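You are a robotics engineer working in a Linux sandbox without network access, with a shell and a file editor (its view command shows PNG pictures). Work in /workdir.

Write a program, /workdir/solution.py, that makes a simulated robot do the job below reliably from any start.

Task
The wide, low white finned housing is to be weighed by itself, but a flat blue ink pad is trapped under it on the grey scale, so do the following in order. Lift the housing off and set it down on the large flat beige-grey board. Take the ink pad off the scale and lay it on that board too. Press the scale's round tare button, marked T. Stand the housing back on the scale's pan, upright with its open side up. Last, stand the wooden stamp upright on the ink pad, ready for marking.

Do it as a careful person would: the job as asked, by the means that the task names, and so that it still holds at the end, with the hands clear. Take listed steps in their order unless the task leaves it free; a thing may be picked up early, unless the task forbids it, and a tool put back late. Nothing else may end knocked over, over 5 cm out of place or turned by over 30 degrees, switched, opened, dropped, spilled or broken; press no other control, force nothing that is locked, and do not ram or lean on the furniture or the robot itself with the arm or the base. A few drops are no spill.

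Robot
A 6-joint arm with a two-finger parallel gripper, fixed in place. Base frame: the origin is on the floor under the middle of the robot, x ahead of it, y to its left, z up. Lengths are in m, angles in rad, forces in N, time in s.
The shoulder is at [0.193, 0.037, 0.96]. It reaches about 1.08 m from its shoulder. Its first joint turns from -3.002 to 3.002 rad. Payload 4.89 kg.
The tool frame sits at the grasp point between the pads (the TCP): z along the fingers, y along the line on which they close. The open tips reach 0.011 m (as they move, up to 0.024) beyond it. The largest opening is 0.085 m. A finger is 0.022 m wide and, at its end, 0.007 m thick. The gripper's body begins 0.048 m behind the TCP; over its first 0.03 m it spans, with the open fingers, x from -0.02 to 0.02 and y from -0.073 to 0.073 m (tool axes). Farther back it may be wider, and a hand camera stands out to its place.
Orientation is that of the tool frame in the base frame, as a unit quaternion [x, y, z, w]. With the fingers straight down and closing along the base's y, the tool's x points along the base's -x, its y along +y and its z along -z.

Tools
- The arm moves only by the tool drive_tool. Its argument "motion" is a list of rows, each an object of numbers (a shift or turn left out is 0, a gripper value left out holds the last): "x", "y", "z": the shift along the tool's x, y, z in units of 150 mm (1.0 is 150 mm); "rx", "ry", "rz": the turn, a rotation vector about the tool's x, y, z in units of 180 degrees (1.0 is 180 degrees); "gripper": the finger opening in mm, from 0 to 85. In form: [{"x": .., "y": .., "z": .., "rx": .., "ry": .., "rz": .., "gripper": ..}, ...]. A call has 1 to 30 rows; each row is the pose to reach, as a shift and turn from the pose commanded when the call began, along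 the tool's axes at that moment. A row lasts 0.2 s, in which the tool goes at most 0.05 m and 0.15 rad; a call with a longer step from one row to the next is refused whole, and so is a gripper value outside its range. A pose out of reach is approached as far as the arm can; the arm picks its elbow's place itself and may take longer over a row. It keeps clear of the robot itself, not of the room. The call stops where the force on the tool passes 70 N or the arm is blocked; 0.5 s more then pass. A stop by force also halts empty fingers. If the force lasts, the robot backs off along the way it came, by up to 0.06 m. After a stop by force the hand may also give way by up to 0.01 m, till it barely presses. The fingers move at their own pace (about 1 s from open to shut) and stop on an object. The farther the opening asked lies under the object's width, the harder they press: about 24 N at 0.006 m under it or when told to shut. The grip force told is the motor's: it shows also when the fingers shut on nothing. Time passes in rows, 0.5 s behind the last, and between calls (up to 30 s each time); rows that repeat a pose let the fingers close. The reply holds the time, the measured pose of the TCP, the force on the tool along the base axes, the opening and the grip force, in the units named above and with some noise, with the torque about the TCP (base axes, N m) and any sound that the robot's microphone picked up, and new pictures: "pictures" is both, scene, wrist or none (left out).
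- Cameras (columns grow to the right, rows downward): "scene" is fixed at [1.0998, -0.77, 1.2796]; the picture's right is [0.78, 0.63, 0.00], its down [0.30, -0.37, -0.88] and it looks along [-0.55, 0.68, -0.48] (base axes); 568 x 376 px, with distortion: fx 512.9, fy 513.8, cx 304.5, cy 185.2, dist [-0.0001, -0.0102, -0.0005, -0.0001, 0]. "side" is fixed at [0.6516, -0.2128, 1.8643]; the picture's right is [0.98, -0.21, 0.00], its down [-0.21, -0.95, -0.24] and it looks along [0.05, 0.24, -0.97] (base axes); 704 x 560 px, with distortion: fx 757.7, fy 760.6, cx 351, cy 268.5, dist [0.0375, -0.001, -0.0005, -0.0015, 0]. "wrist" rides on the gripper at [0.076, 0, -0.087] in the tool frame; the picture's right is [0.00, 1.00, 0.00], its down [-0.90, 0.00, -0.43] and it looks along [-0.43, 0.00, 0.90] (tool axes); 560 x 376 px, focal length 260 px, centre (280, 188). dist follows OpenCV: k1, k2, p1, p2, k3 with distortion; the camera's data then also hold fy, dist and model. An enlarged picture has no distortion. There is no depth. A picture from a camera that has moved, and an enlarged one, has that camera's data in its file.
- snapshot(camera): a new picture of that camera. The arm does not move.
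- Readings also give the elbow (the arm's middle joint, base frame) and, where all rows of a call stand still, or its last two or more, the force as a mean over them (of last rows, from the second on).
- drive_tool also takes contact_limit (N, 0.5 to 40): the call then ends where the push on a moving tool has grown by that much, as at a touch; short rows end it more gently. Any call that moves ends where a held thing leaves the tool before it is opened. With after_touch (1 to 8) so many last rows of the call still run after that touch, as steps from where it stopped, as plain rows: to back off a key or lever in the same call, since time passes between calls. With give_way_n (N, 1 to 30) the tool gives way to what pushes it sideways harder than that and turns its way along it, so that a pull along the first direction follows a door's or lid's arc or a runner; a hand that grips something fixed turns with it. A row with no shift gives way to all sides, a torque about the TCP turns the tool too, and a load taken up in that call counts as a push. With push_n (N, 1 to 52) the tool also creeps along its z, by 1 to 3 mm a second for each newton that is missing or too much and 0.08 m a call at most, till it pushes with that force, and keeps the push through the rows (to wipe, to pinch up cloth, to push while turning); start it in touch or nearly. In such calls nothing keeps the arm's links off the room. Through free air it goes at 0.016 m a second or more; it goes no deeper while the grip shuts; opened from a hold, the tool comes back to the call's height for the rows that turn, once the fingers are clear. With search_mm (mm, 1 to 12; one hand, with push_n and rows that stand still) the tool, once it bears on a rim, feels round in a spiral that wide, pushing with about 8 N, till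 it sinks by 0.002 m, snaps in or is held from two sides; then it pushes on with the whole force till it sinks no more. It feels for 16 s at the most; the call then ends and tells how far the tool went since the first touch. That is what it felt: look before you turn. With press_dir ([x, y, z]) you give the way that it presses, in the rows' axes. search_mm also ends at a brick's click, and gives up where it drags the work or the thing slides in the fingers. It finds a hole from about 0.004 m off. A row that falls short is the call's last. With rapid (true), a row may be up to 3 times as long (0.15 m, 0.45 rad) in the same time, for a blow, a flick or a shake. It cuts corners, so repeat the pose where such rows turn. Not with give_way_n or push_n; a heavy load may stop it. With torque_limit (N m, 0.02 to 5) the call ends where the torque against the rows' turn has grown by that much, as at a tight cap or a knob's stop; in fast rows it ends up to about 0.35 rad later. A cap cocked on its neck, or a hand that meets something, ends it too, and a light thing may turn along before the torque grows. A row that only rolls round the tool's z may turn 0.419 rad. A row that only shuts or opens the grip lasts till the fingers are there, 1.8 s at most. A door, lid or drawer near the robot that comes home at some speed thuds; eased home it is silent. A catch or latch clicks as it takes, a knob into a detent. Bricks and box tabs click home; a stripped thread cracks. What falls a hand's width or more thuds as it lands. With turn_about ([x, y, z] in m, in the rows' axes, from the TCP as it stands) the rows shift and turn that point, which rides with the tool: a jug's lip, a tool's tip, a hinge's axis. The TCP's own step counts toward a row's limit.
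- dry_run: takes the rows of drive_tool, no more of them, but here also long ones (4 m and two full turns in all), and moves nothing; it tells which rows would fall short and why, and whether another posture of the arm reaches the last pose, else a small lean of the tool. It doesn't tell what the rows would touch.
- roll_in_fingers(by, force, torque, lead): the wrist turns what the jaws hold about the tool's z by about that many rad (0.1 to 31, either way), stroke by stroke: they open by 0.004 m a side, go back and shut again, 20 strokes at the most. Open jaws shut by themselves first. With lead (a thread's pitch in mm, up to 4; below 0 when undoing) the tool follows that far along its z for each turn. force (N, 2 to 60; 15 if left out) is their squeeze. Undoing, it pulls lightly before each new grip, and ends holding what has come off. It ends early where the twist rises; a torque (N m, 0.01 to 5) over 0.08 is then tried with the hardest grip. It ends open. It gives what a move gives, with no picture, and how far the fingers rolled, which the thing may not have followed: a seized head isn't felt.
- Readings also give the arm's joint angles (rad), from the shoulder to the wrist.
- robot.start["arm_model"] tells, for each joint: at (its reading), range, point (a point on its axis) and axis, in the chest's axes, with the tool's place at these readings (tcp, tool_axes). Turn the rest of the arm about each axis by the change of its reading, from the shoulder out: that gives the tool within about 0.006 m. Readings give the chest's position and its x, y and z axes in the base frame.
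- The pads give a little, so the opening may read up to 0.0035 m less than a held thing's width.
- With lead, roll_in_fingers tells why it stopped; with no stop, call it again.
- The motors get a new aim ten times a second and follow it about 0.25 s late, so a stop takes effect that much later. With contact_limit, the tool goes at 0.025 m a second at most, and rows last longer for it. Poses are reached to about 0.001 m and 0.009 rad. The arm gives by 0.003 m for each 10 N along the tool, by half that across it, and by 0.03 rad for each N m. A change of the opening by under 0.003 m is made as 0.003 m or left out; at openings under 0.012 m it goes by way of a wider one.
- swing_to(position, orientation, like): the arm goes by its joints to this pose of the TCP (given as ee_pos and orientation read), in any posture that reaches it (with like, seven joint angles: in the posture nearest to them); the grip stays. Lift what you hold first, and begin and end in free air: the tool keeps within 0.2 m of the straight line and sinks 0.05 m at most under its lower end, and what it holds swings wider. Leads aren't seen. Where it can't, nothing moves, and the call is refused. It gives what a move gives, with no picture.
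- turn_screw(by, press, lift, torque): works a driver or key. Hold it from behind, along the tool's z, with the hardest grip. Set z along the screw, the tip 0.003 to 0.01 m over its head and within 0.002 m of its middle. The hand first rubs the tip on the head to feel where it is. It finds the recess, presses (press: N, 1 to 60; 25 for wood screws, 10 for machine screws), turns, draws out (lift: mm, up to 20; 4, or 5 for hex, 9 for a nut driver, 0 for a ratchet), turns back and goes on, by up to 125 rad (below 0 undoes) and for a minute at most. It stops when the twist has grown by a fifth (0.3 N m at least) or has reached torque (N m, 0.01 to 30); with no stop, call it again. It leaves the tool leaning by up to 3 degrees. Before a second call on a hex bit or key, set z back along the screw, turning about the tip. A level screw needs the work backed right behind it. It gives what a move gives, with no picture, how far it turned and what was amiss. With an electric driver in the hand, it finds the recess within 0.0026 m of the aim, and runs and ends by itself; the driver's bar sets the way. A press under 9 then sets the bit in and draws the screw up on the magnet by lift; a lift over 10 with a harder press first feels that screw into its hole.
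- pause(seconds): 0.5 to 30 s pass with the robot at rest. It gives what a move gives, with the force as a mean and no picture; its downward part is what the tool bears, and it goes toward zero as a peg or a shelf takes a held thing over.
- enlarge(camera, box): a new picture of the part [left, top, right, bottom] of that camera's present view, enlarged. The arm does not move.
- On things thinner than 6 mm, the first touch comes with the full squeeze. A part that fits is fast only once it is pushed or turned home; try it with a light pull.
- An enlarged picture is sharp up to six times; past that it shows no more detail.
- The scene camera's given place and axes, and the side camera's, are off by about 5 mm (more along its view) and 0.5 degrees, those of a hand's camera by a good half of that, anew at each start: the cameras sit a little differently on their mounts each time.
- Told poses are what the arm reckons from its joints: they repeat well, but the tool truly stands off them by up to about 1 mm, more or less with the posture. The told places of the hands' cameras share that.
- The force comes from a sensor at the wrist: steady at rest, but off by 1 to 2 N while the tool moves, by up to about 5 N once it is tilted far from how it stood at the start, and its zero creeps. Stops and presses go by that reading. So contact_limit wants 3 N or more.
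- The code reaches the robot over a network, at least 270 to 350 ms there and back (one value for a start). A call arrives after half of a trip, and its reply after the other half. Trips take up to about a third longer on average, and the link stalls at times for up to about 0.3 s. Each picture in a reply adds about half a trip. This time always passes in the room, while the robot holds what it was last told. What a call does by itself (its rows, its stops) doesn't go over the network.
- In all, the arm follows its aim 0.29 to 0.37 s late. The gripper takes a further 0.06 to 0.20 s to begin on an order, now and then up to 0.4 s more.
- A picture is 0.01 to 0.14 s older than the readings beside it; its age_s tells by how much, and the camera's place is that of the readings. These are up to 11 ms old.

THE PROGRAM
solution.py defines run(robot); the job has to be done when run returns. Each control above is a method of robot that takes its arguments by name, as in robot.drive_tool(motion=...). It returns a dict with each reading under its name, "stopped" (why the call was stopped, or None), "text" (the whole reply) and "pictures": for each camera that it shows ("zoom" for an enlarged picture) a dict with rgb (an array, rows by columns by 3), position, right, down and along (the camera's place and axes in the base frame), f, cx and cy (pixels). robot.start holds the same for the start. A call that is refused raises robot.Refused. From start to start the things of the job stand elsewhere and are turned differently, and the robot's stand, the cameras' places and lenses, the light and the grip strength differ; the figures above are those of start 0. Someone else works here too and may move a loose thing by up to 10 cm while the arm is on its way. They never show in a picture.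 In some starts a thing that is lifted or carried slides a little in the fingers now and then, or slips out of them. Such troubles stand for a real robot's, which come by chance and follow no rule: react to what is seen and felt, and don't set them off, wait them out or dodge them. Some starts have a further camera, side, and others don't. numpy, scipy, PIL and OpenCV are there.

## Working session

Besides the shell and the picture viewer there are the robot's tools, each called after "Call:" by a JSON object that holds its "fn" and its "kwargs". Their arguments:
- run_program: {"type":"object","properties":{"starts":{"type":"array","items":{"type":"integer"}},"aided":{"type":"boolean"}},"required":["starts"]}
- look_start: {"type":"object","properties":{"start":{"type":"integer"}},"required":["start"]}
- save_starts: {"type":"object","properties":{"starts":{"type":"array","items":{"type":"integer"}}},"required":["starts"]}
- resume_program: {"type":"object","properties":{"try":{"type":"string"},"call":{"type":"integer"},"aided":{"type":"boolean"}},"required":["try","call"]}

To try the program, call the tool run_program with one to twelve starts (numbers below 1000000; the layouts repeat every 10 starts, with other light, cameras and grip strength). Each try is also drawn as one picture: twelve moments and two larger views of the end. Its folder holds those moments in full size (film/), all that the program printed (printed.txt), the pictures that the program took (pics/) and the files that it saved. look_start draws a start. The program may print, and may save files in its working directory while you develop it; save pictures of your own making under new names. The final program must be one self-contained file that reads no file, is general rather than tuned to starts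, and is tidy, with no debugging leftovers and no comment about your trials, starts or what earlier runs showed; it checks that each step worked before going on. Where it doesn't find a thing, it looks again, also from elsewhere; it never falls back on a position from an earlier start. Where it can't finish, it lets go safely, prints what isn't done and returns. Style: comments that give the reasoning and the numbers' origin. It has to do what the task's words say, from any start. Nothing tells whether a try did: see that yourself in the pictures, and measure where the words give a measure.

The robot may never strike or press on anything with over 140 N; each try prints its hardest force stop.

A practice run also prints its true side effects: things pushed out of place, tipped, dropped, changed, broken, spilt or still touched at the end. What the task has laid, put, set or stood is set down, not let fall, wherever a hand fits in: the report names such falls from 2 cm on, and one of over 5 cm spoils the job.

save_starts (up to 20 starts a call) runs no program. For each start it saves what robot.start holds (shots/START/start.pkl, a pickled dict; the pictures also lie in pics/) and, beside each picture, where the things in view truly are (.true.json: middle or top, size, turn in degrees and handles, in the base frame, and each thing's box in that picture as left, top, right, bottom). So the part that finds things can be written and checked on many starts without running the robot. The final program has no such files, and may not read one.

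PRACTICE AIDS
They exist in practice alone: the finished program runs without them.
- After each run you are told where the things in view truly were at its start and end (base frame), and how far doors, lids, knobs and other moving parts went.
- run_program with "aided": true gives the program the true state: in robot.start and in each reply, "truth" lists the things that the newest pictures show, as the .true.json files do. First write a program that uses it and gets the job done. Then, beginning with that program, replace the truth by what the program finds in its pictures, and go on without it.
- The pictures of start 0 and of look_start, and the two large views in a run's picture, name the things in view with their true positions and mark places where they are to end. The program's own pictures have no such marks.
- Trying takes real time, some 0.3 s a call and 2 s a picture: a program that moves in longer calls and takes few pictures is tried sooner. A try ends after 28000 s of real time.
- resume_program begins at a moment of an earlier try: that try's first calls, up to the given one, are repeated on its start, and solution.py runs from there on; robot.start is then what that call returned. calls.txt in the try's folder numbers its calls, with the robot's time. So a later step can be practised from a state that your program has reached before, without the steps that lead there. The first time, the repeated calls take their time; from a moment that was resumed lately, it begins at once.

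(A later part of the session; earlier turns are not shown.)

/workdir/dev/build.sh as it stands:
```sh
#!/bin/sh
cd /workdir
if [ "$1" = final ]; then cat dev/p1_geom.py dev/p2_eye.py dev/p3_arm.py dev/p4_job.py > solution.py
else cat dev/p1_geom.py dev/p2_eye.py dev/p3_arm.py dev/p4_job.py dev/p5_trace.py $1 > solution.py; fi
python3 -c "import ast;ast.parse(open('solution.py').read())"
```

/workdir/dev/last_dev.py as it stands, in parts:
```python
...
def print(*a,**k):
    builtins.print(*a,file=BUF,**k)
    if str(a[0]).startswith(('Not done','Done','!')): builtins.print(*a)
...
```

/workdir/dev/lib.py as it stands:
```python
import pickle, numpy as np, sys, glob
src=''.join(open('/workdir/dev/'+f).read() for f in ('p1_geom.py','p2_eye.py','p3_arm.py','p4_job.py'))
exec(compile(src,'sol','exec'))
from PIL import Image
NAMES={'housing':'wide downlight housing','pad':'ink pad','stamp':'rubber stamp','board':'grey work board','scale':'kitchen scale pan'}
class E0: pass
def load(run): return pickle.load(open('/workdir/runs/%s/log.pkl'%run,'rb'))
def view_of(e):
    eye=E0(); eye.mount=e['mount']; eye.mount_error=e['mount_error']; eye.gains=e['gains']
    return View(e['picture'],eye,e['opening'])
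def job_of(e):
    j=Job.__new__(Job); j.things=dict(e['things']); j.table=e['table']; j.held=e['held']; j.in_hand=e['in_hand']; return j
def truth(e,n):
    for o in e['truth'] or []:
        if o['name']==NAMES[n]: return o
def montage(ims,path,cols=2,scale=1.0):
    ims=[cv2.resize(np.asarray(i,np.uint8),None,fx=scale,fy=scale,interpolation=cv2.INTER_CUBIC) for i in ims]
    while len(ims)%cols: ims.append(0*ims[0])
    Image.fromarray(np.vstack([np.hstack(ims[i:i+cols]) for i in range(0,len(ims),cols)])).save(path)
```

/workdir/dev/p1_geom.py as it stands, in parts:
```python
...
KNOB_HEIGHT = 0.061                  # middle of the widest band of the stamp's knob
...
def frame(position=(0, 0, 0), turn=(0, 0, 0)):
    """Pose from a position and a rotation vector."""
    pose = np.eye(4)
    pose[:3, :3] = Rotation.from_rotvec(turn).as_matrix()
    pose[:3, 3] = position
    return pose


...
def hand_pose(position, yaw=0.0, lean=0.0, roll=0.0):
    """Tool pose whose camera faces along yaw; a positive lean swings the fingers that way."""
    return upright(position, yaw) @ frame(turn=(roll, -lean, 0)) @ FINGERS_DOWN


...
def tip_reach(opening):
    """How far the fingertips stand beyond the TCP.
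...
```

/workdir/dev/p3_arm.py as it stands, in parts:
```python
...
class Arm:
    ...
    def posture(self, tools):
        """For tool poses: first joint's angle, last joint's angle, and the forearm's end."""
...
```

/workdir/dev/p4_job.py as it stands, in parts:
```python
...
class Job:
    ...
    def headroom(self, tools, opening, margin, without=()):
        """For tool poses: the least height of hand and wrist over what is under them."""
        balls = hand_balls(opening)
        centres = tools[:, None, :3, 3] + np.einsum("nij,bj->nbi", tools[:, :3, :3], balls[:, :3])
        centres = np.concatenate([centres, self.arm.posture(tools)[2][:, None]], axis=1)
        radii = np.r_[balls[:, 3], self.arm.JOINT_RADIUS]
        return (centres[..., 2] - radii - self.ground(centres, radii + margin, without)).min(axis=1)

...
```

```bash
cd /workdir && cat > dev/t8.py <<'E'
from lib import *
from types import SimpleNamespace as NS
start=pickle.load(open('/workdir/shots/4/start.pkl','rb'))
print(start['arm_model']); 
L=load('008_start24'); e=[x for x in L if x['held']=='stamp'][0]
j=Job(NS(start=start)); j.things=dict(e['things']); j.table=e['table']; print(j.arm.shoulder)
for x,y in ((1.10,-0.1),(1.15,-0.1),(1.14,-0.3)):
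  for lean in np.radians(np.arange(15,91,7.5)):
    out=[]
    for yaw in (-0.8,-0.4,0,0.4):
        t=(hand_pose((x,y,0.76+KNOB_HEIGHT),yaw,lean)@frame((0,0,0.023-tip_reach(0.027))))[None]
        st=np.linalg.norm(j.arm.posture(t)[2]-j.arm.shoulder)
        out.append('%.3f/%+.3f'%(st,j.headroom(t,0.055,0.004,['stamp'])[0]))
    print(x,y,round(np.degrees(lean)),out)
E
python3 dev/t8.py
```

```text
{'at': [0.10873, 0.05027, 0.0, 1.8963, 1.94726, 1.57062, 0.10926], 'range': [[-2.96706, 2.96706], [-1.65806, 1.95477], [0.0, 0.0], [0.03491, 2.86234], [-1.15192, 4.76475], [-2.96706, 2.96706], [-3.05433, 3.05433]], 'point': [[0.06, 0.0, 0.0], [0.045, 0.1372, 0.0], [0.045, 0.1372, 0.0], [0.0805, 0.0093, 0.4245], [0.443, 0.0489, 0.2806], [0.4292, 0.1751, 0.2806], [0.5287, 0.186, 0.1806]], 'axis': [[0.0, 0.0, 1.0], [-0.1086, 0.9941, 0.0], [0.0, 0.0, 0.0], [-0.1086, 0.9941, 0.0], [0.1086, -0.9941, 0.0], [-0.9941, -0.1086, -0.0006], [0.0005, 0.0003, -1.0]], 'slides': [False, False, False, False, False, False, False], 'tcp': [0.5287, 0.1861, 0.0386], 'tool_axes': [[-1.0, 0.0005, -0.0005], [0.0005, 1.0, 0.0003], [0.0005, 0.0003, -1.0]]}
[5.990e-02 8.800e-05 9.597e-01]
1.1 -0.1 15 ['0.894/+0.041', '0.882/+0.041', '0.879/+0.041', '0.886/+0.041']
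1.1 -0.1 22 ['0.874/+0.041', '0.856/+0.041', '0.852/+0.041', '0.862/+0.041']
1.1 -0.1 30 ['0.856/+0.041', '0.834/+0.041', '0.828/+0.041', '0.840/+0.041']
1.1 -0.1 38 ['0.842/+0.042', '0.815/+0.042', '0.808/+0.042', '0.821/+0.042']
1.1 -0.1 45 ['0.833/+0.042', '0.802/+0.042', '0.793/+0.042', '0.808/+0.042']
1.1 -0.1 53 ['0.829/+0.039', '0.794/+0.039', '0.784/+0.039', '0.800/+0.039']
1.1 -0.1 60 ['0.830/+0.022', '0.792/+0.022', '0.781/+0.015', '0.799/+0.022']
1.1 -0.1 68 ['0.839/+0.002', '0.796/-0.002', '0.784/-0.020', '0.805/-0.014']
1.1 -0.1 75 ['0.853/-0.035', '0.806/-0.037', '0.793/-0.054', '0.818/-0.051']
1.1 -0.1 82 ['0.873/-0.070', '0.821/-0.071', '0.808/-0.088', '0.838/-0.070']
1.1 -0.1 90 ['0.896/-0.103', '0.840/-0.103', '0.828/-0.103', '0.863/-0.103']
1.15 -0.1 15 ['0.944/+0.041', '0.932/+0.041', '0.929/+0.041', '0.936/+0.041']
1.15 -0.1 22 ['0.924/+0.041', '0.906/+0.041', '0.902/+0.041', '0.911/+0.041']
1.15 -0.1 30 ['0.906/+0.041', '0.884/+0.041', '0.878/+0.041', '0.890/+0.041']
1.15 -0.1 38 ['0.892/+0.042', '0.866/+0.042', '0.858/+0.042', '0.872/+0.042']
1.15 -0.1 45 ['0.883/+0.042', '0.852/+0.042', '0.843/+0.042', '0.858/+0.042']
1.15 -0.1 53 ['0.879/+0.039', '0.844/+0.039', '0.834/+0.039', '0.850/+0.039']
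1.15 -0.1 60 ['0.880/+0.022', '0.842/+0.022', '0.831/+0.022', '0.849/+0.022']
1.15 -0.1 68 ['0.888/+0.002', '0.846/-0.002', '0.834/-0.002', '0.854/+0.003']
1.15 -0.1 75 ['0.902/-0.035', '0.855/-0.037', '0.842/-0.037', '0.867/-0.034']
1.15 -0.1 82 ['0.922/-0.070', '0.870/-0.071', '0.857/-0.071', '0.886/-0.070']
1.15 -0.1 90 ['0.945/-0.103', '0.889/-0.103', '0.876/-0.103', '0.910/-0.103']
1.14 -0.3 15 ['0.964/+0.041', '0.956/+0.041', '0.958/+0.041', '0.969/+0.041']
1.14 -0.3 22 ['0.941/+0.041', '0.929/+0.041', '0.931/+0.041', '0.947/+0.041']
1.14 -0.3 30 ['0.921/+0.041', '0.906/+0.041', '0.908/+0.041', '0.927/+0.041']
1.14 -0.3 38 ['0.905/+0.042', '0.886/+0.042', '0.888/+0.042', '0.911/+0.042']
1.14 -0.3 45 ['0.893/+0.042', '0.872/+0.042', '0.874/+0.042', '0.898/+0.042']
1.14 -0.3 53 ['0.887/+0.039', '0.863/+0.039', '0.865/+0.039', '0.891/+0.039']
1.14 -0.3 60 ['0.887/+0.022', '0.860/+0.022', '0.862/+0.022', '0.890/+0.022']
1.14 -0.3 68 ['0.893/-0.001', '0.862/-0.003', '0.866/-0.001', '0.897/+0.006']
1.14 -0.3 75 ['0.904/-0.036', '0.871/-0.037', '0.876/-0.036', '0.912/-0.031']
1.14 -0.3 82 ['0.920/-0.070', '0.884/-0.071', '0.891/-0.070', '0.935/-0.069']
1.14 -0.3 90 ['0.941/-0.103', '0.903/-0.103', '0.912/-0.103', '0.964/-0.103']
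```

```bash
cd /workdir && dev/build.sh final && wc -l solution.py && awk 'length>105{print FILENAME": "FNR": "length}' solution.py; python3 -m pyflakes solution.py 2>&1 | head; python3 - <<'E'
import re,ast
s=open('/workdir/solution.py').read()
t=ast.parse(s)
names=set()
for n in ast.walk(t):
    if isinstance(n,(ast.FunctionDef,ast.ClassDef)): names.add(n.name)
    if isinstance(n,ast.Name) and isinstance(n.ctx,ast.Store): names.add(n.id)
    if isinstance(n,ast.Attribute) and isinstance(n.ctx,ast.Store): names.add(n.attr)
print('used once:',[n for n in names if len(re.findall(r'\b'+n+r'\b',s))==1])
print([ (i+1,l) for i,l in enumerate(s.split('\n')) if re.search(r'truth|open\(|pickle|debug|trial|start \d',l)])
E
```

```text
1224 solution.py
solution.py: 571: 108
solution.py: 584: 106
solution.py: 706: 112
solution.py: 957: 107
solution.py: 1066: 106
solution.py: 1175: 110
python3.13: No module named pyflakes
used once: ['run']
[]
```

Call:
{"fn": "run_program", "kwargs": {"starts": [100,101,102,103,104,105,106,107,108,109]}}

```text
start 100: the program ran to its end; ended at 287 s after 165 calls; force stops 0; side effects: none; picture: runs/010_start100/film.png
truly, at the start (base frame, m): wide downlight housing middle [0.748, -0.11, 0.807], turned -90.0 degrees; grey work board middle [0.649, 0.207, 0.763], turned 6.0 degrees; ink pad middle [0.748, -0.11, 0.784], turned -90.0 degrees; kitchen scale tare button middle [0.644, -0.165, 0.779], slid to -0.0 (shut 0.0, open 0.002); kitchen scale pan top [0.748, -0.11, 0.778], turned -90.0 degrees; rubber stamp middle [0.986, -0.245, 0.797], turned -32.0 degrees; kitchen scale middle [0.73, -0.11, 0.769], turned -90.0 degrees
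truly, at the end (base frame, m): wide downlight housing middle [0.748, -0.11, 0.795], turned -84.0 degrees; grey work board middle [0.649, 0.207, 0.763], turned 6.0 degrees; ink pad middle [0.735, 0.219, 0.772], turned -113.0 degrees; kitchen scale tare button middle [0.644, -0.165, 0.779], slid to -0.0 (shut 0.0, open 0.002); kitchen scale pan top [0.748, -0.11, 0.778], turned -90.0 degrees; rubber stamp middle [0.735, 0.218, 0.815], turned -114.0 degrees; kitchen scale middle [0.73, -0.11, 0.769], turned -90.0 degrees
truly, parts that move: kitchen scale tare button slides from 0 (shut) to 2 (open) mm: -0 at the start, -0 to 2 on the way, -0 at the end
Done: the housing is on the tared scale, and the stamp stands on the pad on the board.

start 101: the program ran to its end; ended at 242 s after 138 calls; force stops 0; side effects: none; picture: runs/010_start101/film.png
truly, at the start (base frame, m): wide downlight housing middle [0.698, -0.11, 0.807], turned -90.0 degrees; grey work board middle [0.693, 0.166, 0.763], turned -176.0 degrees; ink pad middle [0.698, -0.11, 0.784], turned -90.0 degrees; kitchen scale tare button middle [0.594, -0.165, 0.779], slid to -0.0 (shut 0.0, open 0.002); kitchen scale pan top [0.698, -0.11, 0.778], turned -90.0 degrees; rubber stamp middle [1.053, -0.084, 0.797], turned 73.0 degrees
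truly, at the end (base frame, m): wide downlight housing middle [0.699, -0.111, 0.795], turned -89.0 degrees; grey work board middle [0.693, 0.166, 0.763], turned -176.0 degrees; ink pad middle [0.774, 0.17, 0.772], turned -116.0 degrees; kitchen scale tare button middle [0.594, -0.165, 0.779], slid to -0.0 (shut 0.0, open 0.002); kitchen scale pan top [0.698, -0.11, 0.778], turned -90.0 degrees; rubber stamp middle [0.774, 0.17, 0.815], turned 65.0 degrees; kitchen scale middle [0.68, -0.11, 0.769], turned -90.0 degrees
truly, parts that move: kitchen scale tare button slides from 0 (shut) to 2 (open) mm: -0 at the start, -0 to 2 on the way, -0 at the end
Done: the housing is on the tared scale, and the stamp stands on the pad on the board.

start 102: the program ran to its end; ended at 293 s after 165 calls; force stops 0; side effects: none; picture: runs/010_start102/film.png
truly, at the start (base frame, m): wide downlight housing middle [0.698, -0.21, 0.807], turned -90.0 degrees; grey work board middle [0.641, 0.148, 0.763], turned -8.0 degrees; kitchen scale tare button middle [0.594, -0.265, 0.779], slid to -0.0 (shut 0.0, open 0.002); kitchen scale pan top [0.698, -0.21, 0.778], turned -90.0 degrees; rubber stamp middle [0.928, -0.166, 0.797], turned 43.0 degrees; kitchen scale middle [0.68, -0.21, 0.769], turned -90.0 degrees
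truly, at the end (base frame, m): wide downlight housing middle [0.698, -0.21, 0.795], turned -105.0 degrees; grey work board middle [0.641, 0.148, 0.763], turned -8.0 degrees; ink pad middle [0.728, 0.135, 0.772], turned -68.0 degrees; kitchen scale tare button middle [0.594, -0.265, 0.779], slid to -0.0 (shut 0.0, open 0.002); kitchen scale pan top [0.698, -0.21, 0.778], turned -90.0 degrees; rubber stamp middle [0.728, 0.135, 0.815], turned 112.0 degrees; kitchen scale middle [0.68, -0.21, 0.769], turned -90.0 degrees
truly, parts that move: kitchen scale tare button slides from 0 (shut) to 2 (open) mm: -0 at the start, -0 to 2 on the way, -0 at the end
Done: the housing is on the tared scale, and the stamp stands on the pad on the board.

start 103: the program ran to its end; ended at 240 s after 142 calls; force stops 0; side effects: none; picture: runs/010_start103/film.png
truly, at the start (base frame, m): wide downlight housing middle [0.698, -0.16, 0.807], turned -90.0 degrees; grey work board middle [0.629, 0.147, 0.763], turned -166.0 degrees; ink pad middle [0.698, -0.16, 0.784], turned -90.0 degrees; kitchen scale tare button middle [0.594, -0.215, 0.779], slid to -0.0 (shut 0.0, open 0.002); kitchen scale pan top [0.698, -0.16, 0.778], turned -90.0 degrees; rubber stamp middle [0.921, 0.0, 0.797], turned 15.0 degrees; kitchen scale middle [0.68, -0.16, 0.769], turned -90.0 degrees
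truly, at the end (base frame, m): wide downlight housing middle [0.699, -0.159, 0.795], turned -71.0 degrees; grey work board middle [0.629, 0.147, 0.763], turned -166.0 degrees; ink pad middle [0.709, 0.167, 0.772], turned -106.0 degrees; kitchen scale tare button middle [0.594, -0.215, 0.779], slid to -0.0 (shut 0.0, open 0.002); kitchen scale pan top [0.698, -0.16, 0.778], turned -90.0 degrees; rubber stamp middle [0.708, 0.168, 0.815], turned 74.0 degrees; kitchen scale middle [0.68, -0.16, 0.769], turned -90.0 degrees
truly, parts that move: kitchen scale tare button slides from 0 (shut) to 2 (open) mm: -0 at the start, -0 to 2 on the way, -0 at the end
Done: the housing is on the tared scale, and the stamp stands on the pad on the board.

start 104: the program ran to its end; ended at 307 s after 171 calls; force stops 0; side effects: none; picture: runs/010_start104/film.png
truly, at the start (base frame, m): wide downlight housing middle [0.648, -0.21, 0.807], turned -90.0 degrees; grey work board middle [0.724, 0.122, 0.763], turned 17.0 degrees; ink pad middle [0.648, -0.21, 0.784], turned -90.0 degrees; kitchen scale tare button middle [0.544, -0.265, 0.779], slid to -0.0 (shut 0.0, open 0.002); kitchen scale pan top [0.648, -0.21, 0.778], turned -90.0 degrees; rubber stamp middle [1.044, -0.298, 0.797], turned -36.0 degrees; kitchen scale middle [0.63, -0.21, 0.769], turned -90.0 degrees
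truly, at the end (base frame, m): wide downlight housing middle [0.649, -0.208, 0.795], turned -109.0 degrees; grey work board middle [0.724, 0.122, 0.763], turned 17.0 degrees; ink pad middle [0.647, 0.1, 0.772], turned -102.0 degrees; kitchen scale tare button middle [0.544, -0.265, 0.779], slid to -0.0 (shut 0.0, open 0.002); kitchen scale pan top [0.648, -0.21, 0.778], turned -90.0 degrees; rubber stamp middle [0.647, 0.099, 0.815], turned 78.0 degrees; kitchen scale middle [0.63, -0.21, 0.769], turned -90.0 degrees
truly, parts that move: kitchen scale tare button slides from 0 (shut) to 2 (open) mm: -0 at the start, -0 to 2 on the way, -0 at the end
Done: the housing is on the tared scale, and the stamp stands on the pad on the board.

start 105: the program ran to its end; ended at 249 s after 142 calls; force stops 0; side effects: none; picture: runs/010_start105/film.png
truly, at the start (base frame, m): wide downlight housing middle [0.698, -0.16, 0.807], turned -90.0 degrees; grey work board middle [0.614, 0.179, 0.763], turned -3.0 degrees; kitchen scale tare button middle [0.594, -0.215, 0.779], slid to -0.0 (shut 0.0, open 0.002); kitchen scale pan top [0.698, -0.16, 0.778], turned -90.0 degrees; rubber stamp middle [0.78, -0.036, 0.797], turned -21.0 degrees; kitchen scale middle [0.68, -0.16, 0.769], turned -90.0 degrees
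truly, at the end (base frame, m): wide downlight housing middle [0.699, -0.16, 0.795], turned -93.0 degrees; grey work board middle [0.614, 0.179, 0.763], turned -3.0 degrees; ink pad middle [0.702, 0.176, 0.772], turned -62.0 degrees; kitchen scale tare button middle [0.594, -0.215, 0.779], slid to -0.0 (shut 0.0, open 0.002); kitchen scale pan top [0.698, -0.16, 0.778], turned -90.0 degrees; rubber stamp middle [0.703, 0.176, 0.815], turned -63.0 degrees; kitchen scale middle [0.68, -0.16, 0.769], turned -90.0 degrees
truly, parts that move: kitchen scale tare button slides from 0 (shut) to 2 (open) mm: -0 at the start, -0 to 2 on the way, -0 at the end
Done: the housing is on the tared scale, and the stamp stands on the pad on the board.

start 106: the program ran to its end; ended at 263 s after 152 calls; force stops 0; side effects: none; picture: runs/010_start106/film.png
truly, at the start (base frame, m): wide downlight housing middle [0.698, -0.16, 0.807], turned -90.0 degrees; grey work board middle [0.61, 0.164, 0.763], turned 93.0 degrees; kitchen scale tare button middle [0.594, -0.215, 0.779], slid to -0.0 (shut 0.0, open 0.002); kitchen scale pan top [0.698, -0.16, 0.778], turned -90.0 degrees; rubber stamp middle [0.995, -0.102, 0.797], turned 10.0 degrees; kitchen scale middle [0.68, -0.16, 0.769], turned -90.0 degrees
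truly, at the end (base frame, m): wide downlight housing middle [0.698, -0.162, 0.795], turned -90.0 degrees; grey work board middle [0.61, 0.164, 0.763], turned 93.0 degrees; ink pad middle [0.612, 0.079, 0.772], turned -87.0 degrees; kitchen scale tare button middle [0.594, -0.215, 0.779], slid to -0.0 (shut 0.0, open 0.002); kitchen scale pan top [0.698, -0.16, 0.778], turned -90.0 degrees; rubber stamp middle [0.612, 0.078, 0.815], turned 92.0 degrees; kitchen scale middle [0.68, -0.16, 0.769], turned -90.0 degrees
truly, parts that move: kitchen scale tare button slides from 0 (shut) to 2 (open) mm: -0 at the start, -0 to 2 on the way, -0 at the end
Done: the housing is on the tared scale, and the stamp stands on the pad on the board.

start 107: the program ran to its end; ended at 267 s after 148 calls; force stops 0; side effects: none; picture: runs/010_start107/film.png
truly, at the start (base frame, m): wide downlight housing middle [0.748, -0.16, 0.807], turned -90.0 degrees; grey work board middle [0.607, 0.21, 0.763], turned 179.0 degrees; ink pad middle [0.748, -0.16, 0.784], turned -90.0 degrees; kitchen scale tare button middle [0.644, -0.215, 0.779], slid to -0.0 (shut 0.0, open 0.002); kitchen scale pan top [0.748, -0.16, 0.778], turned -90.0 degrees; rubber stamp middle [0.849, -0.015, 0.797], turned -94.0 degrees; kitchen scale middle [0.73, -0.16, 0.769], turned -90.0 degrees
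truly, at the end (base frame, m): wide downlight housing middle [0.745, -0.158, 0.795], turned -93.0 degrees; grey work board middle [0.607, 0.21, 0.763], turned 179.0 degrees; ink pad middle [0.689, 0.208, 0.772], turned -60.0 degrees; kitchen scale tare button middle [0.644, -0.215, 0.779], slid to -0.0 (shut 0.0, open 0.002); kitchen scale pan top [0.748, -0.16, 0.778], turned -90.0 degrees; rubber stamp middle [0.689, 0.207, 0.815], turned -59.0 degrees; kitchen scale middle [0.73, -0.16, 0.769], turned -90.0 degrees
truly, parts that move: kitchen scale tare button slides from 0 (shut) to 2 (open) mm: -0 at the start, -0 to 2 on the way, -0 at the end
Done: the housing is on the tared scale, and the stamp stands on the pad on the board.

start 108: the program ran to its end; ended at 270 s after 148 calls; force stops 0; side effects: none; picture: runs/010_start108/film.png
truly, at the start (base frame, m): wide downlight housing middle [0.648, -0.21, 0.807], turned -90.0 degrees; grey work board middle [0.765, 0.129, 0.763], turned 105.0 degrees; ink pad middle [0.648, -0.21, 0.784], turned -90.0 degrees; kitchen scale tare button middle [0.544, -0.265, 0.779], slid to -0.0 (shut 0.0, open 0.002); kitchen scale pan top [0.648, -0.21, 0.778], turned -90.0 degrees; rubber stamp middle [0.886, -0.336, 0.797], turned -62.0 degrees
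truly, at the end (base frame, m): wide downlight housing middle [0.649, -0.21, 0.795], turned -108.0 degrees; grey work board middle [0.765, 0.129, 0.763], turned 105.0 degrees; ink pad middle [0.785, 0.048, 0.772], turned -105.0 degrees; kitchen scale tare button middle [0.544, -0.265, 0.779], slid to -0.0 (shut 0.0, open 0.002); kitchen scale pan top [0.648, -0.21, 0.778], turned -90.0 degrees; rubber stamp middle [0.785, 0.048, 0.815], turned -105.0 degrees; kitchen scale middle [0.63, -0.21, 0.769], turned -90.0 degrees
truly, parts that move: kitchen scale tare button slides from 0 (shut) to 2 (open) mm: -0 at the start, -0 to 2 on the way, -0 at the end
Done: the housing is on the tared scale, and the stamp stands on the pad on the board.

start 109: the program ran to its end; ended at 303 s after 169 calls; force stops 0; side effects: none; picture: runs/010_start109/film.png
truly, at the start (base frame, m): wide downlight housing middle [0.648, -0.21, 0.807], turned -90.0 degrees; grey work board middle [0.707, 0.108, 0.763], turned -88.0 degrees; ink pad middle [0.648, -0.21, 0.784], turned -90.0 degrees; kitchen scale tare button middle [0.544, -0.265, 0.779], slid to -0.0 (shut 0.0, open 0.002); kitchen scale pan top [0.648, -0.21, 0.778], turned -90.0 degrees; rubber stamp middle [0.788, -0.168, 0.797], turned 7.0 degrees
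truly, at the end (base frame, m): wide downlight housing middle [0.649, -0.21, 0.795], turned -90.0 degrees; grey work board middle [0.707, 0.108, 0.763], turned -88.0 degrees; ink pad middle [0.713, 0.023, 0.772], turned -87.0 degrees; kitchen scale tare button middle [0.544, -0.265, 0.779], slid to -0.0 (shut 0.0, open 0.002); kitchen scale pan top [0.648, -0.21, 0.778], turned -90.0 degrees; rubber stamp middle [0.711, 0.025, 0.815], turned 92.0 degrees; kitchen scale middle [0.63, -0.21, 0.769], turned -90.0 degrees
truly, parts that move: kitchen scale tare button slides from 0 (shut) to 2 (open) mm: -0 at the start, -0 to 2 on the way, -0 at the end
Done: the housing is on the tared scale, and the stamp stands on the pad on the board.
```

```bash
cd /workdir && ls runs | tail -30 && ls runs/010_* | head -40 && wc -l solution.py
```

```text
008_start21
008_start22
008_start23
008_start24
008_start25
008_start26
008_start27
008_start28
008_start29
008_start30
009_start31
009_start32
009_start33
009_start34
009_start35
009_start36
009_start37
009_start38
009_start39
009_start40
010_start100
010_start101
010_start102
010_start103
010_start104
010_start105
010_start106
010_start107
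010_start108
010_start109
runs/010_start100:
calls.txt
film
film.png
pics
printed.txt
solution.py

runs/010_start101:
calls.txt
film
film.png
pics
printed.txt
solution.py

runs/010_start102:
calls.txt
film
film.png
pics
printed.txt
solution.py

runs/010_start103:
calls.txt
film
film.png
pics
printed.txt
solution.py

runs/010_start104:
calls.txt
film
film.png
pics
printed.txt
solution.py

1224 solution.py
```

```bash
cd /workdir && sed -n 1,420p solution.py
```

```text
"""Weigh the housing by itself, then stand the stamp on the ink pad.

The wrist camera finds each thing by fitting its known shape. Every move of a thing goes
look, grip, carry low, set down by touch, look again, and is repeated if that last look
does not show it in its place. Poses are 4x4 matrices in the base frame, lengths are in m.
"""
from collections import namedtuple
from contextlib import suppress
from functools import partial

import cv2
import numpy as np
from scipy.optimize import least_squares
from scipy.spatial.transform import Rotation

# Length, width and height. A thing's frame is at the middle of its foot, z up, x lengthwise.
SIZE = {
    "housing": (0.162, 0.162, 0.034),
    "pad": (0.100, 0.070, 0.012),
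    "stamp": (0.060, 0.028, 0.074),
    "board": (0.418, 0.300, 0.006),
    "scale": (0.220, 0.170, 0.018),
}
# Details of the shapes, measured in enlarged pictures.
RING_RADII = (0.0637, 0.0782)        # the flat ring on top of the housing's wall
# Where a thing belongs on each support, in that one's frame: on the scale, the middle of the pan.
SEAT = {"scale": (0.018, 0, 0.018), "board": (0, 0, 0.006), "pad": (0, 0, 0.012)}
STACKING = ("board", "scale", "pad", "housing", "stamp")    # each rests only on those before it
BUTTON = (-0.086, -0.055, 0.021)     # top of the tare button, in the scale's frame
BUTTON_RADIUS = 0.009
KNOB_HEIGHT = 0.061                  # middle of the widest band of the stamp's knob
USUAL_TABLE_HEIGHT = 0.76            # starts the first search; the height is then measured


class Unfinished(Exception):
    """A step could not be done; the message tells why."""


# ---------------------------------------------------------------------------- geometry

def frame(position=(0, 0, 0), turn=(0, 0, 0)):
    """Pose from a position and a rotation vector."""
    pose = np.eye(4)
    pose[:3, :3] = Rotation.from_rotvec(turn).as_matrix()
    pose[:3, 3] = position
    return pose


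def upright(position, yaw=0.0):
    return frame(position, (0, 0, yaw))


def tool_pose(reading):
    return frame(reading["ee_pos"], Rotation.from_quat(reading["orientation"]).as_rotvec())


def transform(pose, points):
    return np.asarray(points) @ pose[:3, :3].T + pose[:3, 3]


def yaw_of(pose):
    return np.arctan2(pose[1, 0] - pose[0, 1], pose[0, 0] + pose[1, 1])


def tilt_of(pose):
    return np.arccos(np.clip(pose[2, 2], -1, 1))


def difference(a, b):
    """Distance and angle between two poses."""
    return (np.linalg.norm(a[:3, 3] - b[:3, 3]),
            Rotation.from_matrix(a[:3, :3].T @ b[:3, :3]).magnitude())


def turns(count):
    return np.linspace(-np.pi, np.pi, count, endpoint=False)


def box_corners(length, width, bottom, top):
    return np.array([(x, y, z) for z in (bottom, top)
                     for x, y in np.array([(1, 1), (-1, 1), (-1, -1), (1, -1)])
                     * (length / 2, width / 2)])


def circle(radius, height, count=16):
    angle = turns(count)
    return np.c_[radius * np.cos(angle), radius * np.sin(angle), np.full(count, height)]


def hull_points(name):
    """Points that span a thing, in its own frame."""
    length, width, height = SIZE[name]
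    if name == "housing":
        return np.r_[circle(length / 2, 0), circle(length / 2, height)]
    if name == "stamp":
        return np.r_[box_corners(length, width, 0, 0.019), circle(0.013, height - 0.004, 8)]
    return box_corners(length, width, 0, height)


def middle_of(name, pose):
    return transform(pose, (0, 0, SIZE[name][2] / 2))


def distance_to(name, pose, points):
    """Level distance from points to a thing's footprint; below zero inside it."""
    middle = middle_of(name, pose)[:2]
    offset = points[..., :2] - middle
    if name in ("housing", "stamp"):
        radius = np.linalg.norm(transform(pose, hull_points(name))[:, :2] - middle, axis=1).max()
        return np.linalg.norm(offset, axis=-1) - radius
    beyond = np.abs(offset @ upright((0, 0, 0), yaw_of(pose))[:2, :2]) - np.divide(SIZE[name][:2], 2)
    return np.linalg.norm(np.maximum(beyond, 0), axis=-1) + np.minimum(beyond.max(axis=-1), 0)


def top_of(name, pose):
    return transform(pose, hull_points(name))[:, 2].max()


# ---------------------------------------------------------------------------- the hand's shape

FINGERS_DOWN = frame(turn=(0, np.pi, 0))
OPEN = 0.085


def hand_pose(position, yaw=0.0, lean=0.0, roll=0.0):
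    """Tool pose whose camera faces along yaw; a positive lean swings the fingers that way."""
    return upright(position, yaw) @ frame(turn=(roll, -lean, 0)) @ FINGERS_DOWN


def backed_off(tool, distance):
    return tool @ frame((0, 0, -distance))


def tip_reach(opening):
    """How far the fingertips stand beyond the TCP.

    The fingers swing on 0.057 m links: 0.011 m when open, 0.024 m at the most.
    """
    sine = (opening / 2 - 0.0065) / 0.0572
    return 0.0238 - 0.0572 * (1 - np.sqrt(1 - sine ** 2))


def hand_balls(opening):
    """Rows of x, y, z, radius (tool frame) that cover fingers, links, camera and wrist."""
    side, tip = opening / 2, tip_reach(opening)
    finger = [(0.006, side + 0.005, tip - 0.005, 0.005), (-0.006, side + 0.005, tip - 0.005, 0.005),
              (0, side + 0.008, tip - 0.025, 0.012), (0, side + 0.015, tip - 0.050, 0.020),
              (0, 0.053, -0.068, 0.022)]
    body = [(0.078, 0, -0.10, 0.022), (-0.046, 0, -0.10, 0.022), (0, 0, -0.12, 0.045),
            (0, 0, -0.18, 0.050), (0, 0, -0.24, 0.065)]
    return np.r_[finger, np.array(finger) * (1, -1, 1, 1), body]



# A way to hold a thing: the tool's pose in its frame, its width between the jaws, and a cost.
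Grip = namedtuple("Grip", "pose width cost")


def approach_opening(width):
    """The opening that leaves 0.014 m on each side of a thing, as far as the jaws go."""
    return min(width + 0.028, OPEN)


def grips(name):
    """All the ways to hold a thing."""
    def at(point, width, depth, cost, yaw=0.0, lean=0.0):
        # The shut fingertips end depth beyond the point.
        return Grip(hand_pose(point, yaw, lean) @ frame((0, 0, depth - tip_reach(width))), width, cost)

    if name == "housing":
        # Far too wide for the jaws, so they pinch its wall with the fins, 0.018 m thick. The tips
        # end 0.004 m over the bowl's floor.
        radius = RING_RADII[0] + 0.009
        return [at((radius * np.cos(angle), radius * np.sin(angle), 0.010), 0.018, 0, 0, angle + side)
                for angle in turns(16) for side in (-np.pi / 2, np.pi / 2)]
    if name == "pad":
        # Only its width fits the jaws. Best is the middle, the tips just over what it lies on.
        return [at((along, 0, height), SIZE["pad"][1], 0, 60 * abs(along) + 200 * height, yaw)
                for along in (0, -0.012, 0.012, -0.024, 0.024) for height in (0.0025, 0.006)
                for yaw in (0, np.pi)]
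    # The knob is round, so any side will do. Leaning gives more reach, and lets a lying stamp be
    # turned upright; that takes the very tips, for the table is close under them.
    by_knob = [at((0, 0, KNOB_HEIGHT), 0.027, depth, cost, yaw, lean)
               for yaw in turns(24) for lean in np.radians(np.arange(-120, 121, 7.5))
               for depth, cost in ((0.023, 0), (0.006, 2))]
    # A lying stamp also fits the jaws from foot to top, which helps at the edge of the reach.
    length = SIZE["stamp"][2]
    return by_knob + [Grip(upright((0, 0, length / 2), yaw) @ frame(turn=(side, 0, 0))
                           @ frame((0, 0, 0.004 - tip_reach(length))), length, 4)
                      for yaw in turns(24) for side in (-np.pi / 2, np.pi / 2)]

# ---------------------------------------------------------------------------- vision

# Mixes of red, green and blue. Only their steps across edges are used, never their levels,
# so neither the exposure nor a colour cast matters much.
LIGHT, WARM, GREEN, BLUE = range(4)
MIXES = np.array([(1 / 3, 1 / 3, 1 / 3), (1, -0.5, -0.5), (-0.5, 1, -0.5), (-0.5, -0.5, 1)], "f4")
# The least slope (grey levels a pixel) that counts as an edge; about twice the grain's.
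LEAST_SLOPE = np.array([2.0, 1.0, 1.0, 2.0])


def round_edge(radius, centre, mix, sign, count):
    """Rows of point, normal, mix. The mix falls along the normal: outwards if sign is 1."""
    outward = circle(1, 0, count)
    return np.c_[centre + radius * outward, sign * outward, np.full(count, mix)]


def square_edge(length, width, centre, mix, spacing, corner):
    """As round_edge, for a rectangle's sides without its corners; the mix falls outwards."""
    rows = []
    for normal, depth, span in (((1, 0), length, width), ((0, 1), width, length)):
        for sign in (1, -1):
            x, y = sign * np.array(normal)
            for at in np.linspace(corner - span / 2, span / 2 - corner, round(span / spacing)):
                point = np.add(centre, (x * depth / 2 - y * at, y * depth / 2 + x * at, 0))
                rows.append((*point, x, y, 0, mix))
    return np.array(rows)


# What is seen of each flat-topped thing: the white ring; the blue felt; the beige board on the
# blue-green table; the scale's grey plate with its green display and its black button.
EDGES = {
    "housing": np.r_[round_edge(RING_RADII[1], (0, 0, 0.034), LIGHT, 1, 72),
                     round_edge(RING_RADII[0], (0, 0, 0.034), LIGHT, -1, 48)],
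    "pad": square_edge(0.089, 0.059, (0, 0, 0.012), BLUE, 0.004, 0.004),
    "board": square_edge(0.414, 0.298, (0, 0, 0.006), WARM, 0.012, 0.02),
    "scale": np.r_[square_edge(0.220, 0.170, (0, 0, 0.017), WARM, 0.010, 0.022),
                   square_edge(0.024, 0.061, (-0.086, 0, 0.018), GREEN, 0.005, 0.004),
                   round_edge(BUTTON_RADIUS, BUTTON, LIGHT, -1, 16)],
}
# For the first search: the turns that look different, and the grid's pitch.
SEARCH = {"housing": ([0.0], 0.004), "pad": (turns(40)[20:], 0.003),
          "board": (turns(100)[50:], 0.008), "scale": (turns(72), 0.005)}
WORK_AREA = ((0.25, -0.75), (1.25, 0.75))       # least and greatest x and y that the arm reaches
# Heights over the table at which to search: on table or board, on the scale, on the pad on that.
FOOT_HEIGHTS = {"housing": (0.003, 0.018, 0.030), "pad": (0.003, 0.018), "board": (0,), "scale": (0,)}
# The share of its edges that has to be in sight to fix a thing; three sides of a rectangle.
LEAST_IN_SIGHT = {"housing": 0.6, "pad": 0.55, "board": 0.55, "scale": 0.42}
LEVEL = np.radians(3.5)     # a smaller tilt cannot be told from none in one picture
# Height and radius along the stamp's turned handle.
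HANDLE = ((0.019, 0.0087), (0.030, 0.0058), (0.044, 0.0068), (0.057, 0.0132), (0.066, 0.0132),
          (0.074, 0.0078))
HANDLE_RINGS = [circle(radius, height) for height, radius in HANDLE]
# The stamp's convex parts as (corners, is wood), from its foot up: rubber, block, handle.
BLOCK = box_corners(0.0585, 0.0268, 0.004, 0.0187)
STAMP_PARTS = [(box_corners(0.056, 0.024, 0, 0.004), 0), (BLOCK, 1),
               *((np.r_[low, high], 1) for low, high in zip(HANDLE_RINGS, HANDLE_RINGS[1:]))]
LABEL = BLOCK[BLOCK[:, 1] < 0]       # white paper covers one long side of the block
# Turns in which the stamp can rest: upright, on an end and its knob, label down, label up. With
# each goes the middle of the wood that shows, which the label moves towards the knob.
STAMP_RESTS = (((0, 0, 0), 0.03), ((0, 1.94, 0), 0.03), ((0, -1.94, 0), 0.03), ((np.pi / 2, 0, 0), 0.03),
               ((-np.pi / 2, 0, 0), 0.037), ((-np.pi / 2, 0, 0), 0.048))


# A fitted pose, the share of what is in sight that agrees with it, and the share in sight.
Fit = namedtuple("Fit", "pose agreement in_sight")


def nudged(pose, pivot, change):
    """The pose, shifted by change[:3] and turned by change[3:] in the frame pivot."""
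    return pivot @ frame(change[:3], change[3:6]) @ np.linalg.inv(pivot) @ pose


def fill_hull(canvas, pixels, value):
    # Corners go to OpenCV in sixteenths of a pixel.
    hull = cv2.convexHull(np.round(np.clip(pixels, -4000, 4000) * 16).astype(np.int32))
    cv2.fillConvexPoly(canvas, hull, value, shift=4)


def sample(image, pixels):
    """Values of an image at a two-dimensional array of (column, row) places."""
    return cv2.remap(image, pixels.astype("f4"), None, cv2.INTER_LINEAR,
                     borderMode=cv2.BORDER_REPLICATE)


def camera_pose(picture):
    pose = np.eye(4)
    pose[:3] = np.array([picture[key] for key in ("right", "down", "along", "position")]).T
    return pose


class View:
    """One picture of the wrist camera."""

    def __init__(self, picture, eye, opening):
        self.told = camera_pose(picture)
        self.camera = self.told @ eye.mount_error
        self.tool = self.told @ np.linalg.inv(eye.mount)
        self.opening = opening
        self.focal = picture["f"]
        self.centre = np.array([picture["cx"], picture["cy"]]) - 0.5
        self.rgb = cv2.GaussianBlur(picture["rgb"].astype("f4"), (0, 0), 0.8) * eye.gains
        self.mixes = self.rgb @ MIXES.T
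        self.hues = np.log(self.rgb + 6) @ MIXES.T      # the same in light and in shade

    def project(self, points, camera=None):
        camera = self.camera if camera is None else camera
        local = (points - camera[:3, 3]) @ camera[:3, :3]
        return self.centre + self.focal * local[..., :2] / np.maximum(local[..., 2:], 0.01)

    def point_at(self, pixel, height):
        """Where the line of sight through a pixel comes down to a height."""
        ray = self.camera[:3, :3] @ np.r_[(pixel - self.centre) / self.focal, 1]
        return self.camera[:3, 3] + ray * (height - self.camera[2, 3]) / min(ray[2], -0.05)

    def unhidden(self, others):
        """1 where neither the fingers nor the other things (name: pose) block the view."""
        hidden = np.zeros(self.rgb.shape[:2], np.uint8)
        side, tip = self.opening / 2, tip_reach(self.opening)
        # Cross-sections of a finger from its tip back: half width, inner y, outer y, z.
        sections = ((0.011, side, side + 0.008, tip), (0.011, side, side + 0.014, tip - 0.038),
                    (0.018, 0.5 * side, side + 0.028, tip - 0.052), (0.020, 0.0, 0.075, -0.065))
        for sign in (-1, 1):
            rings = [np.array([(x, sign * y, z) for x in (-half, half) for y in (inner, outer)])
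                     for half, inner, outer, z in sections]
            for front, back in zip(rings, rings[1:]):
                fill_hull(hidden, self.project(transform(self.tool, np.r_[front, back])), 1)
        for name, pose in others.items():
            fill_hull(hidden, self.project(transform(pose, hull_points(name))), 1)
        hidden[[0, -1]] = hidden[:, [0, -1]] = 1
        return (1 - cv2.dilate(hidden, np.ones((7, 7), np.uint8))).astype("f4")

    def edges_near(self, name, pose, unhidden, reach):
        """Seek each point of a thing's edges within reach pixels of where the pose puts it.

        Gives the places found, the edges' normals, which points are in sight, and which are sharp.
        """
        edges = EDGES[name]
        at = self.project(transform(pose, edges[:, :3]))
        along = self.project(transform(pose, edges[:, :3] + np.cross((0, 0, 1e-4), edges[:, 3:6]))) - at
        along /= np.maximum(np.linalg.norm(along, axis=1, keepdims=True), 1e-12)
        normals = np.c_[-along[:, 1], along[:, 0]]
        offsets = np.arange(-reach - 1, reach + 1.01, 0.5)
        line = at[:, None] + offsets[:, None] * normals[:, None]
        profile = sum(sample(self.mixes, line + step * along[:, None]) for step in (-1.5, 0, 1.5)) / 3
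        mix, index = edges[:, 6].astype(int), np.arange(len(edges))
        profile = profile[index, :, mix]
        slope = profile[:, :-2] - profile[:, 2:]
        # Of two edges of like strength the nearer one wins.
        peak = 1 + (slope * np.exp(-0.5 * (offsets[1:-1] / reach) ** 2))[:, 1:-1].argmax(axis=1)
        before, top, after = (slope[index, peak + step] for step in (-1, 0, 1))
        fine = np.clip(0.5 * (after - before) / np.maximum(2 * top - before - after, 1e-3), -1, 1)
        found = at + (offsets[1 + peak] + 0.5 * fine)[:, None] * normals
        in_sight = sample(unhidden, at[None])[0] > 0.5
        sharp = in_sight & (top > LEAST_SLOPE[mix]) & (sample(unhidden, found[None])[0] > 0.5)
        return found, normals, in_sight, sharp

    def likely_places(self, name, foot_height, unhidden):
        """The two poses on a level plane at which the picture best shows the thing's edges."""
        edges, (yaws, pitch) = EDGES[name], SEARCH[name]
        height = foot_height + SIZE[name][2]
        rows, columns = unhidden.shape
        span = np.array([self.point_at(np.array(pixel), height)[:2] for pixel in
                         ((0, 0), (columns, 0), (0, rows), (columns, rows))])
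        low, high = np.clip([span.min(axis=0), span.max(axis=0)], *WORK_AREA)
        if (high - low).min() < 0.05:
            return []
        x, y = np.meshgrid(np.arange(low[0], high[0], pitch), np.arange(low[1], high[1], pitch))
        pixels = self.project(np.dstack([x, y, np.full(x.shape, height)]))
        plan, valid = sample(self.mixes, pixels), sample(unhidden, pixels)
        border = int(np.abs(edges[:, :2]).max() * 1.5 / pitch) + 1
        falls = {}
        for mix in np.unique(edges[:, 6]).astype(int):
            smooth = cv2.GaussianBlur(plan[..., mix], (0, 0), 1.0)
            fall = -np.array(np.gradient(smooth))[::-1]
            # Strong edges count no more than clear ones, so that shape decides, not contrast.
            fall *= valid / (np.hypot(*fall) + 1.5 * LEAST_SLOPE[mix])
            falls[mix] = np.pad(fall, ((0, 0), (border, border), (border, border)))
        best, best_yaw = np.full(x.shape, -np.inf), np.zeros(x.shape)
        for yaw in yaws:
            turn, score = upright((0, 0, 0), yaw)[:2, :2], np.zeros(x.shape, "f4")
            for edge in edges:
                column, row = border + np.round(turn @ edge[:2] / pitch).astype(int)
                part = falls[int(edge[6])][:, row:row + x.shape[0], column:column + x.shape[1]]
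                normal = (turn @ edge[3:5]).astype("f4")
                score += normal[0] * part[0] + normal[1] * part[1]
            best_yaw[score > best] = yaw
            best = np.maximum(best, score)
        peaks = np.argwhere(best == cv2.dilate(best, np.ones((9, 9), np.uint8)))
        peaks = sorted(map(tuple, peaks), key=lambda peak: -best[peak])[:2]
        return [upright((x[peak], y[peak], foot_height), best_yaw[peak]) for peak in peaks]

    def shows_felt(self, pose, unhidden):
        """Whether blue felt lies inside the pad's edges, and its grey rim outside them."""
        def most(outward, test):
            pixels = self.project(transform(pose, EDGES["pad"][:, :3] + outward * EDGES["pad"][:, 3:6]))
            hues = sample(self.hues, pixels[None])[sample(unhidden, pixels[None]) > 0.5]
            # Table and floor are bluish too, but by their lack of red: so blue is set against green.
            return len(hues) > 0 and test(hues[:, BLUE] - hues[:, GREEN]).mean() > 0.8
        # The felt has 0.5 to 0.7 of that, the rim under 0.2.
        return most(-0.005, lambda blue: blue > 0.4) and most(0.003, lambda blue: blue < 0.3)

    def wood(self):
        """1 on the stamp's wood, 0 elsewhere. Its warmth is 0.3 to 0.7, the board's under 0.17."""
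        return np.clip((self.hues[..., WARM] - 0.17) / 0.14, 0, 1)

    def draw_stamp(self, pose, corner, scale, seen):
        """The wood that the stamp would show at pose, in a window from corner, scaled by scale.

        Its flat top is glossy and may look grey, so that is drawn as it is seen.
        """
        canvas = np.zeros((2 * seen.shape[0], 2 * seen.shape[1], 2), np.uint8)
        eye = transform(np.linalg.inv(pose), self.camera[:3, 3])

        def paint(corners, wood, top=0):
            pixels = self.project(transform(pose, corners))
            fill_hull(canvas, (pixels - corner + 0.5) * 2 * scale - 0.5, (255 * wood, 255 * top))

        # The parts are stacked along the stamp's z: paint the farthest in z first.
        for corners, wood in sorted(STAMP_PARTS, key=lambda part: -np.abs(
                eye[2] - np.clip(eye[2], part[0][0, 2], part[0][-1, 2]))):
            paint(corners, wood)
            if corners is BLOCK and eye[1] < LABEL[0, 1]:
                paint(LABEL, 0)
        if eye[2] > SIZE["stamp"][2]:
            paint(HANDLE_RINGS[-1], 0, 1)
        canvas = cv2.resize(canvas, seen.shape[::-1], interpolation=cv2.INTER_AREA) / np.float32(255)
        return canvas[..., 0] + canvas[..., 1] * seen
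```

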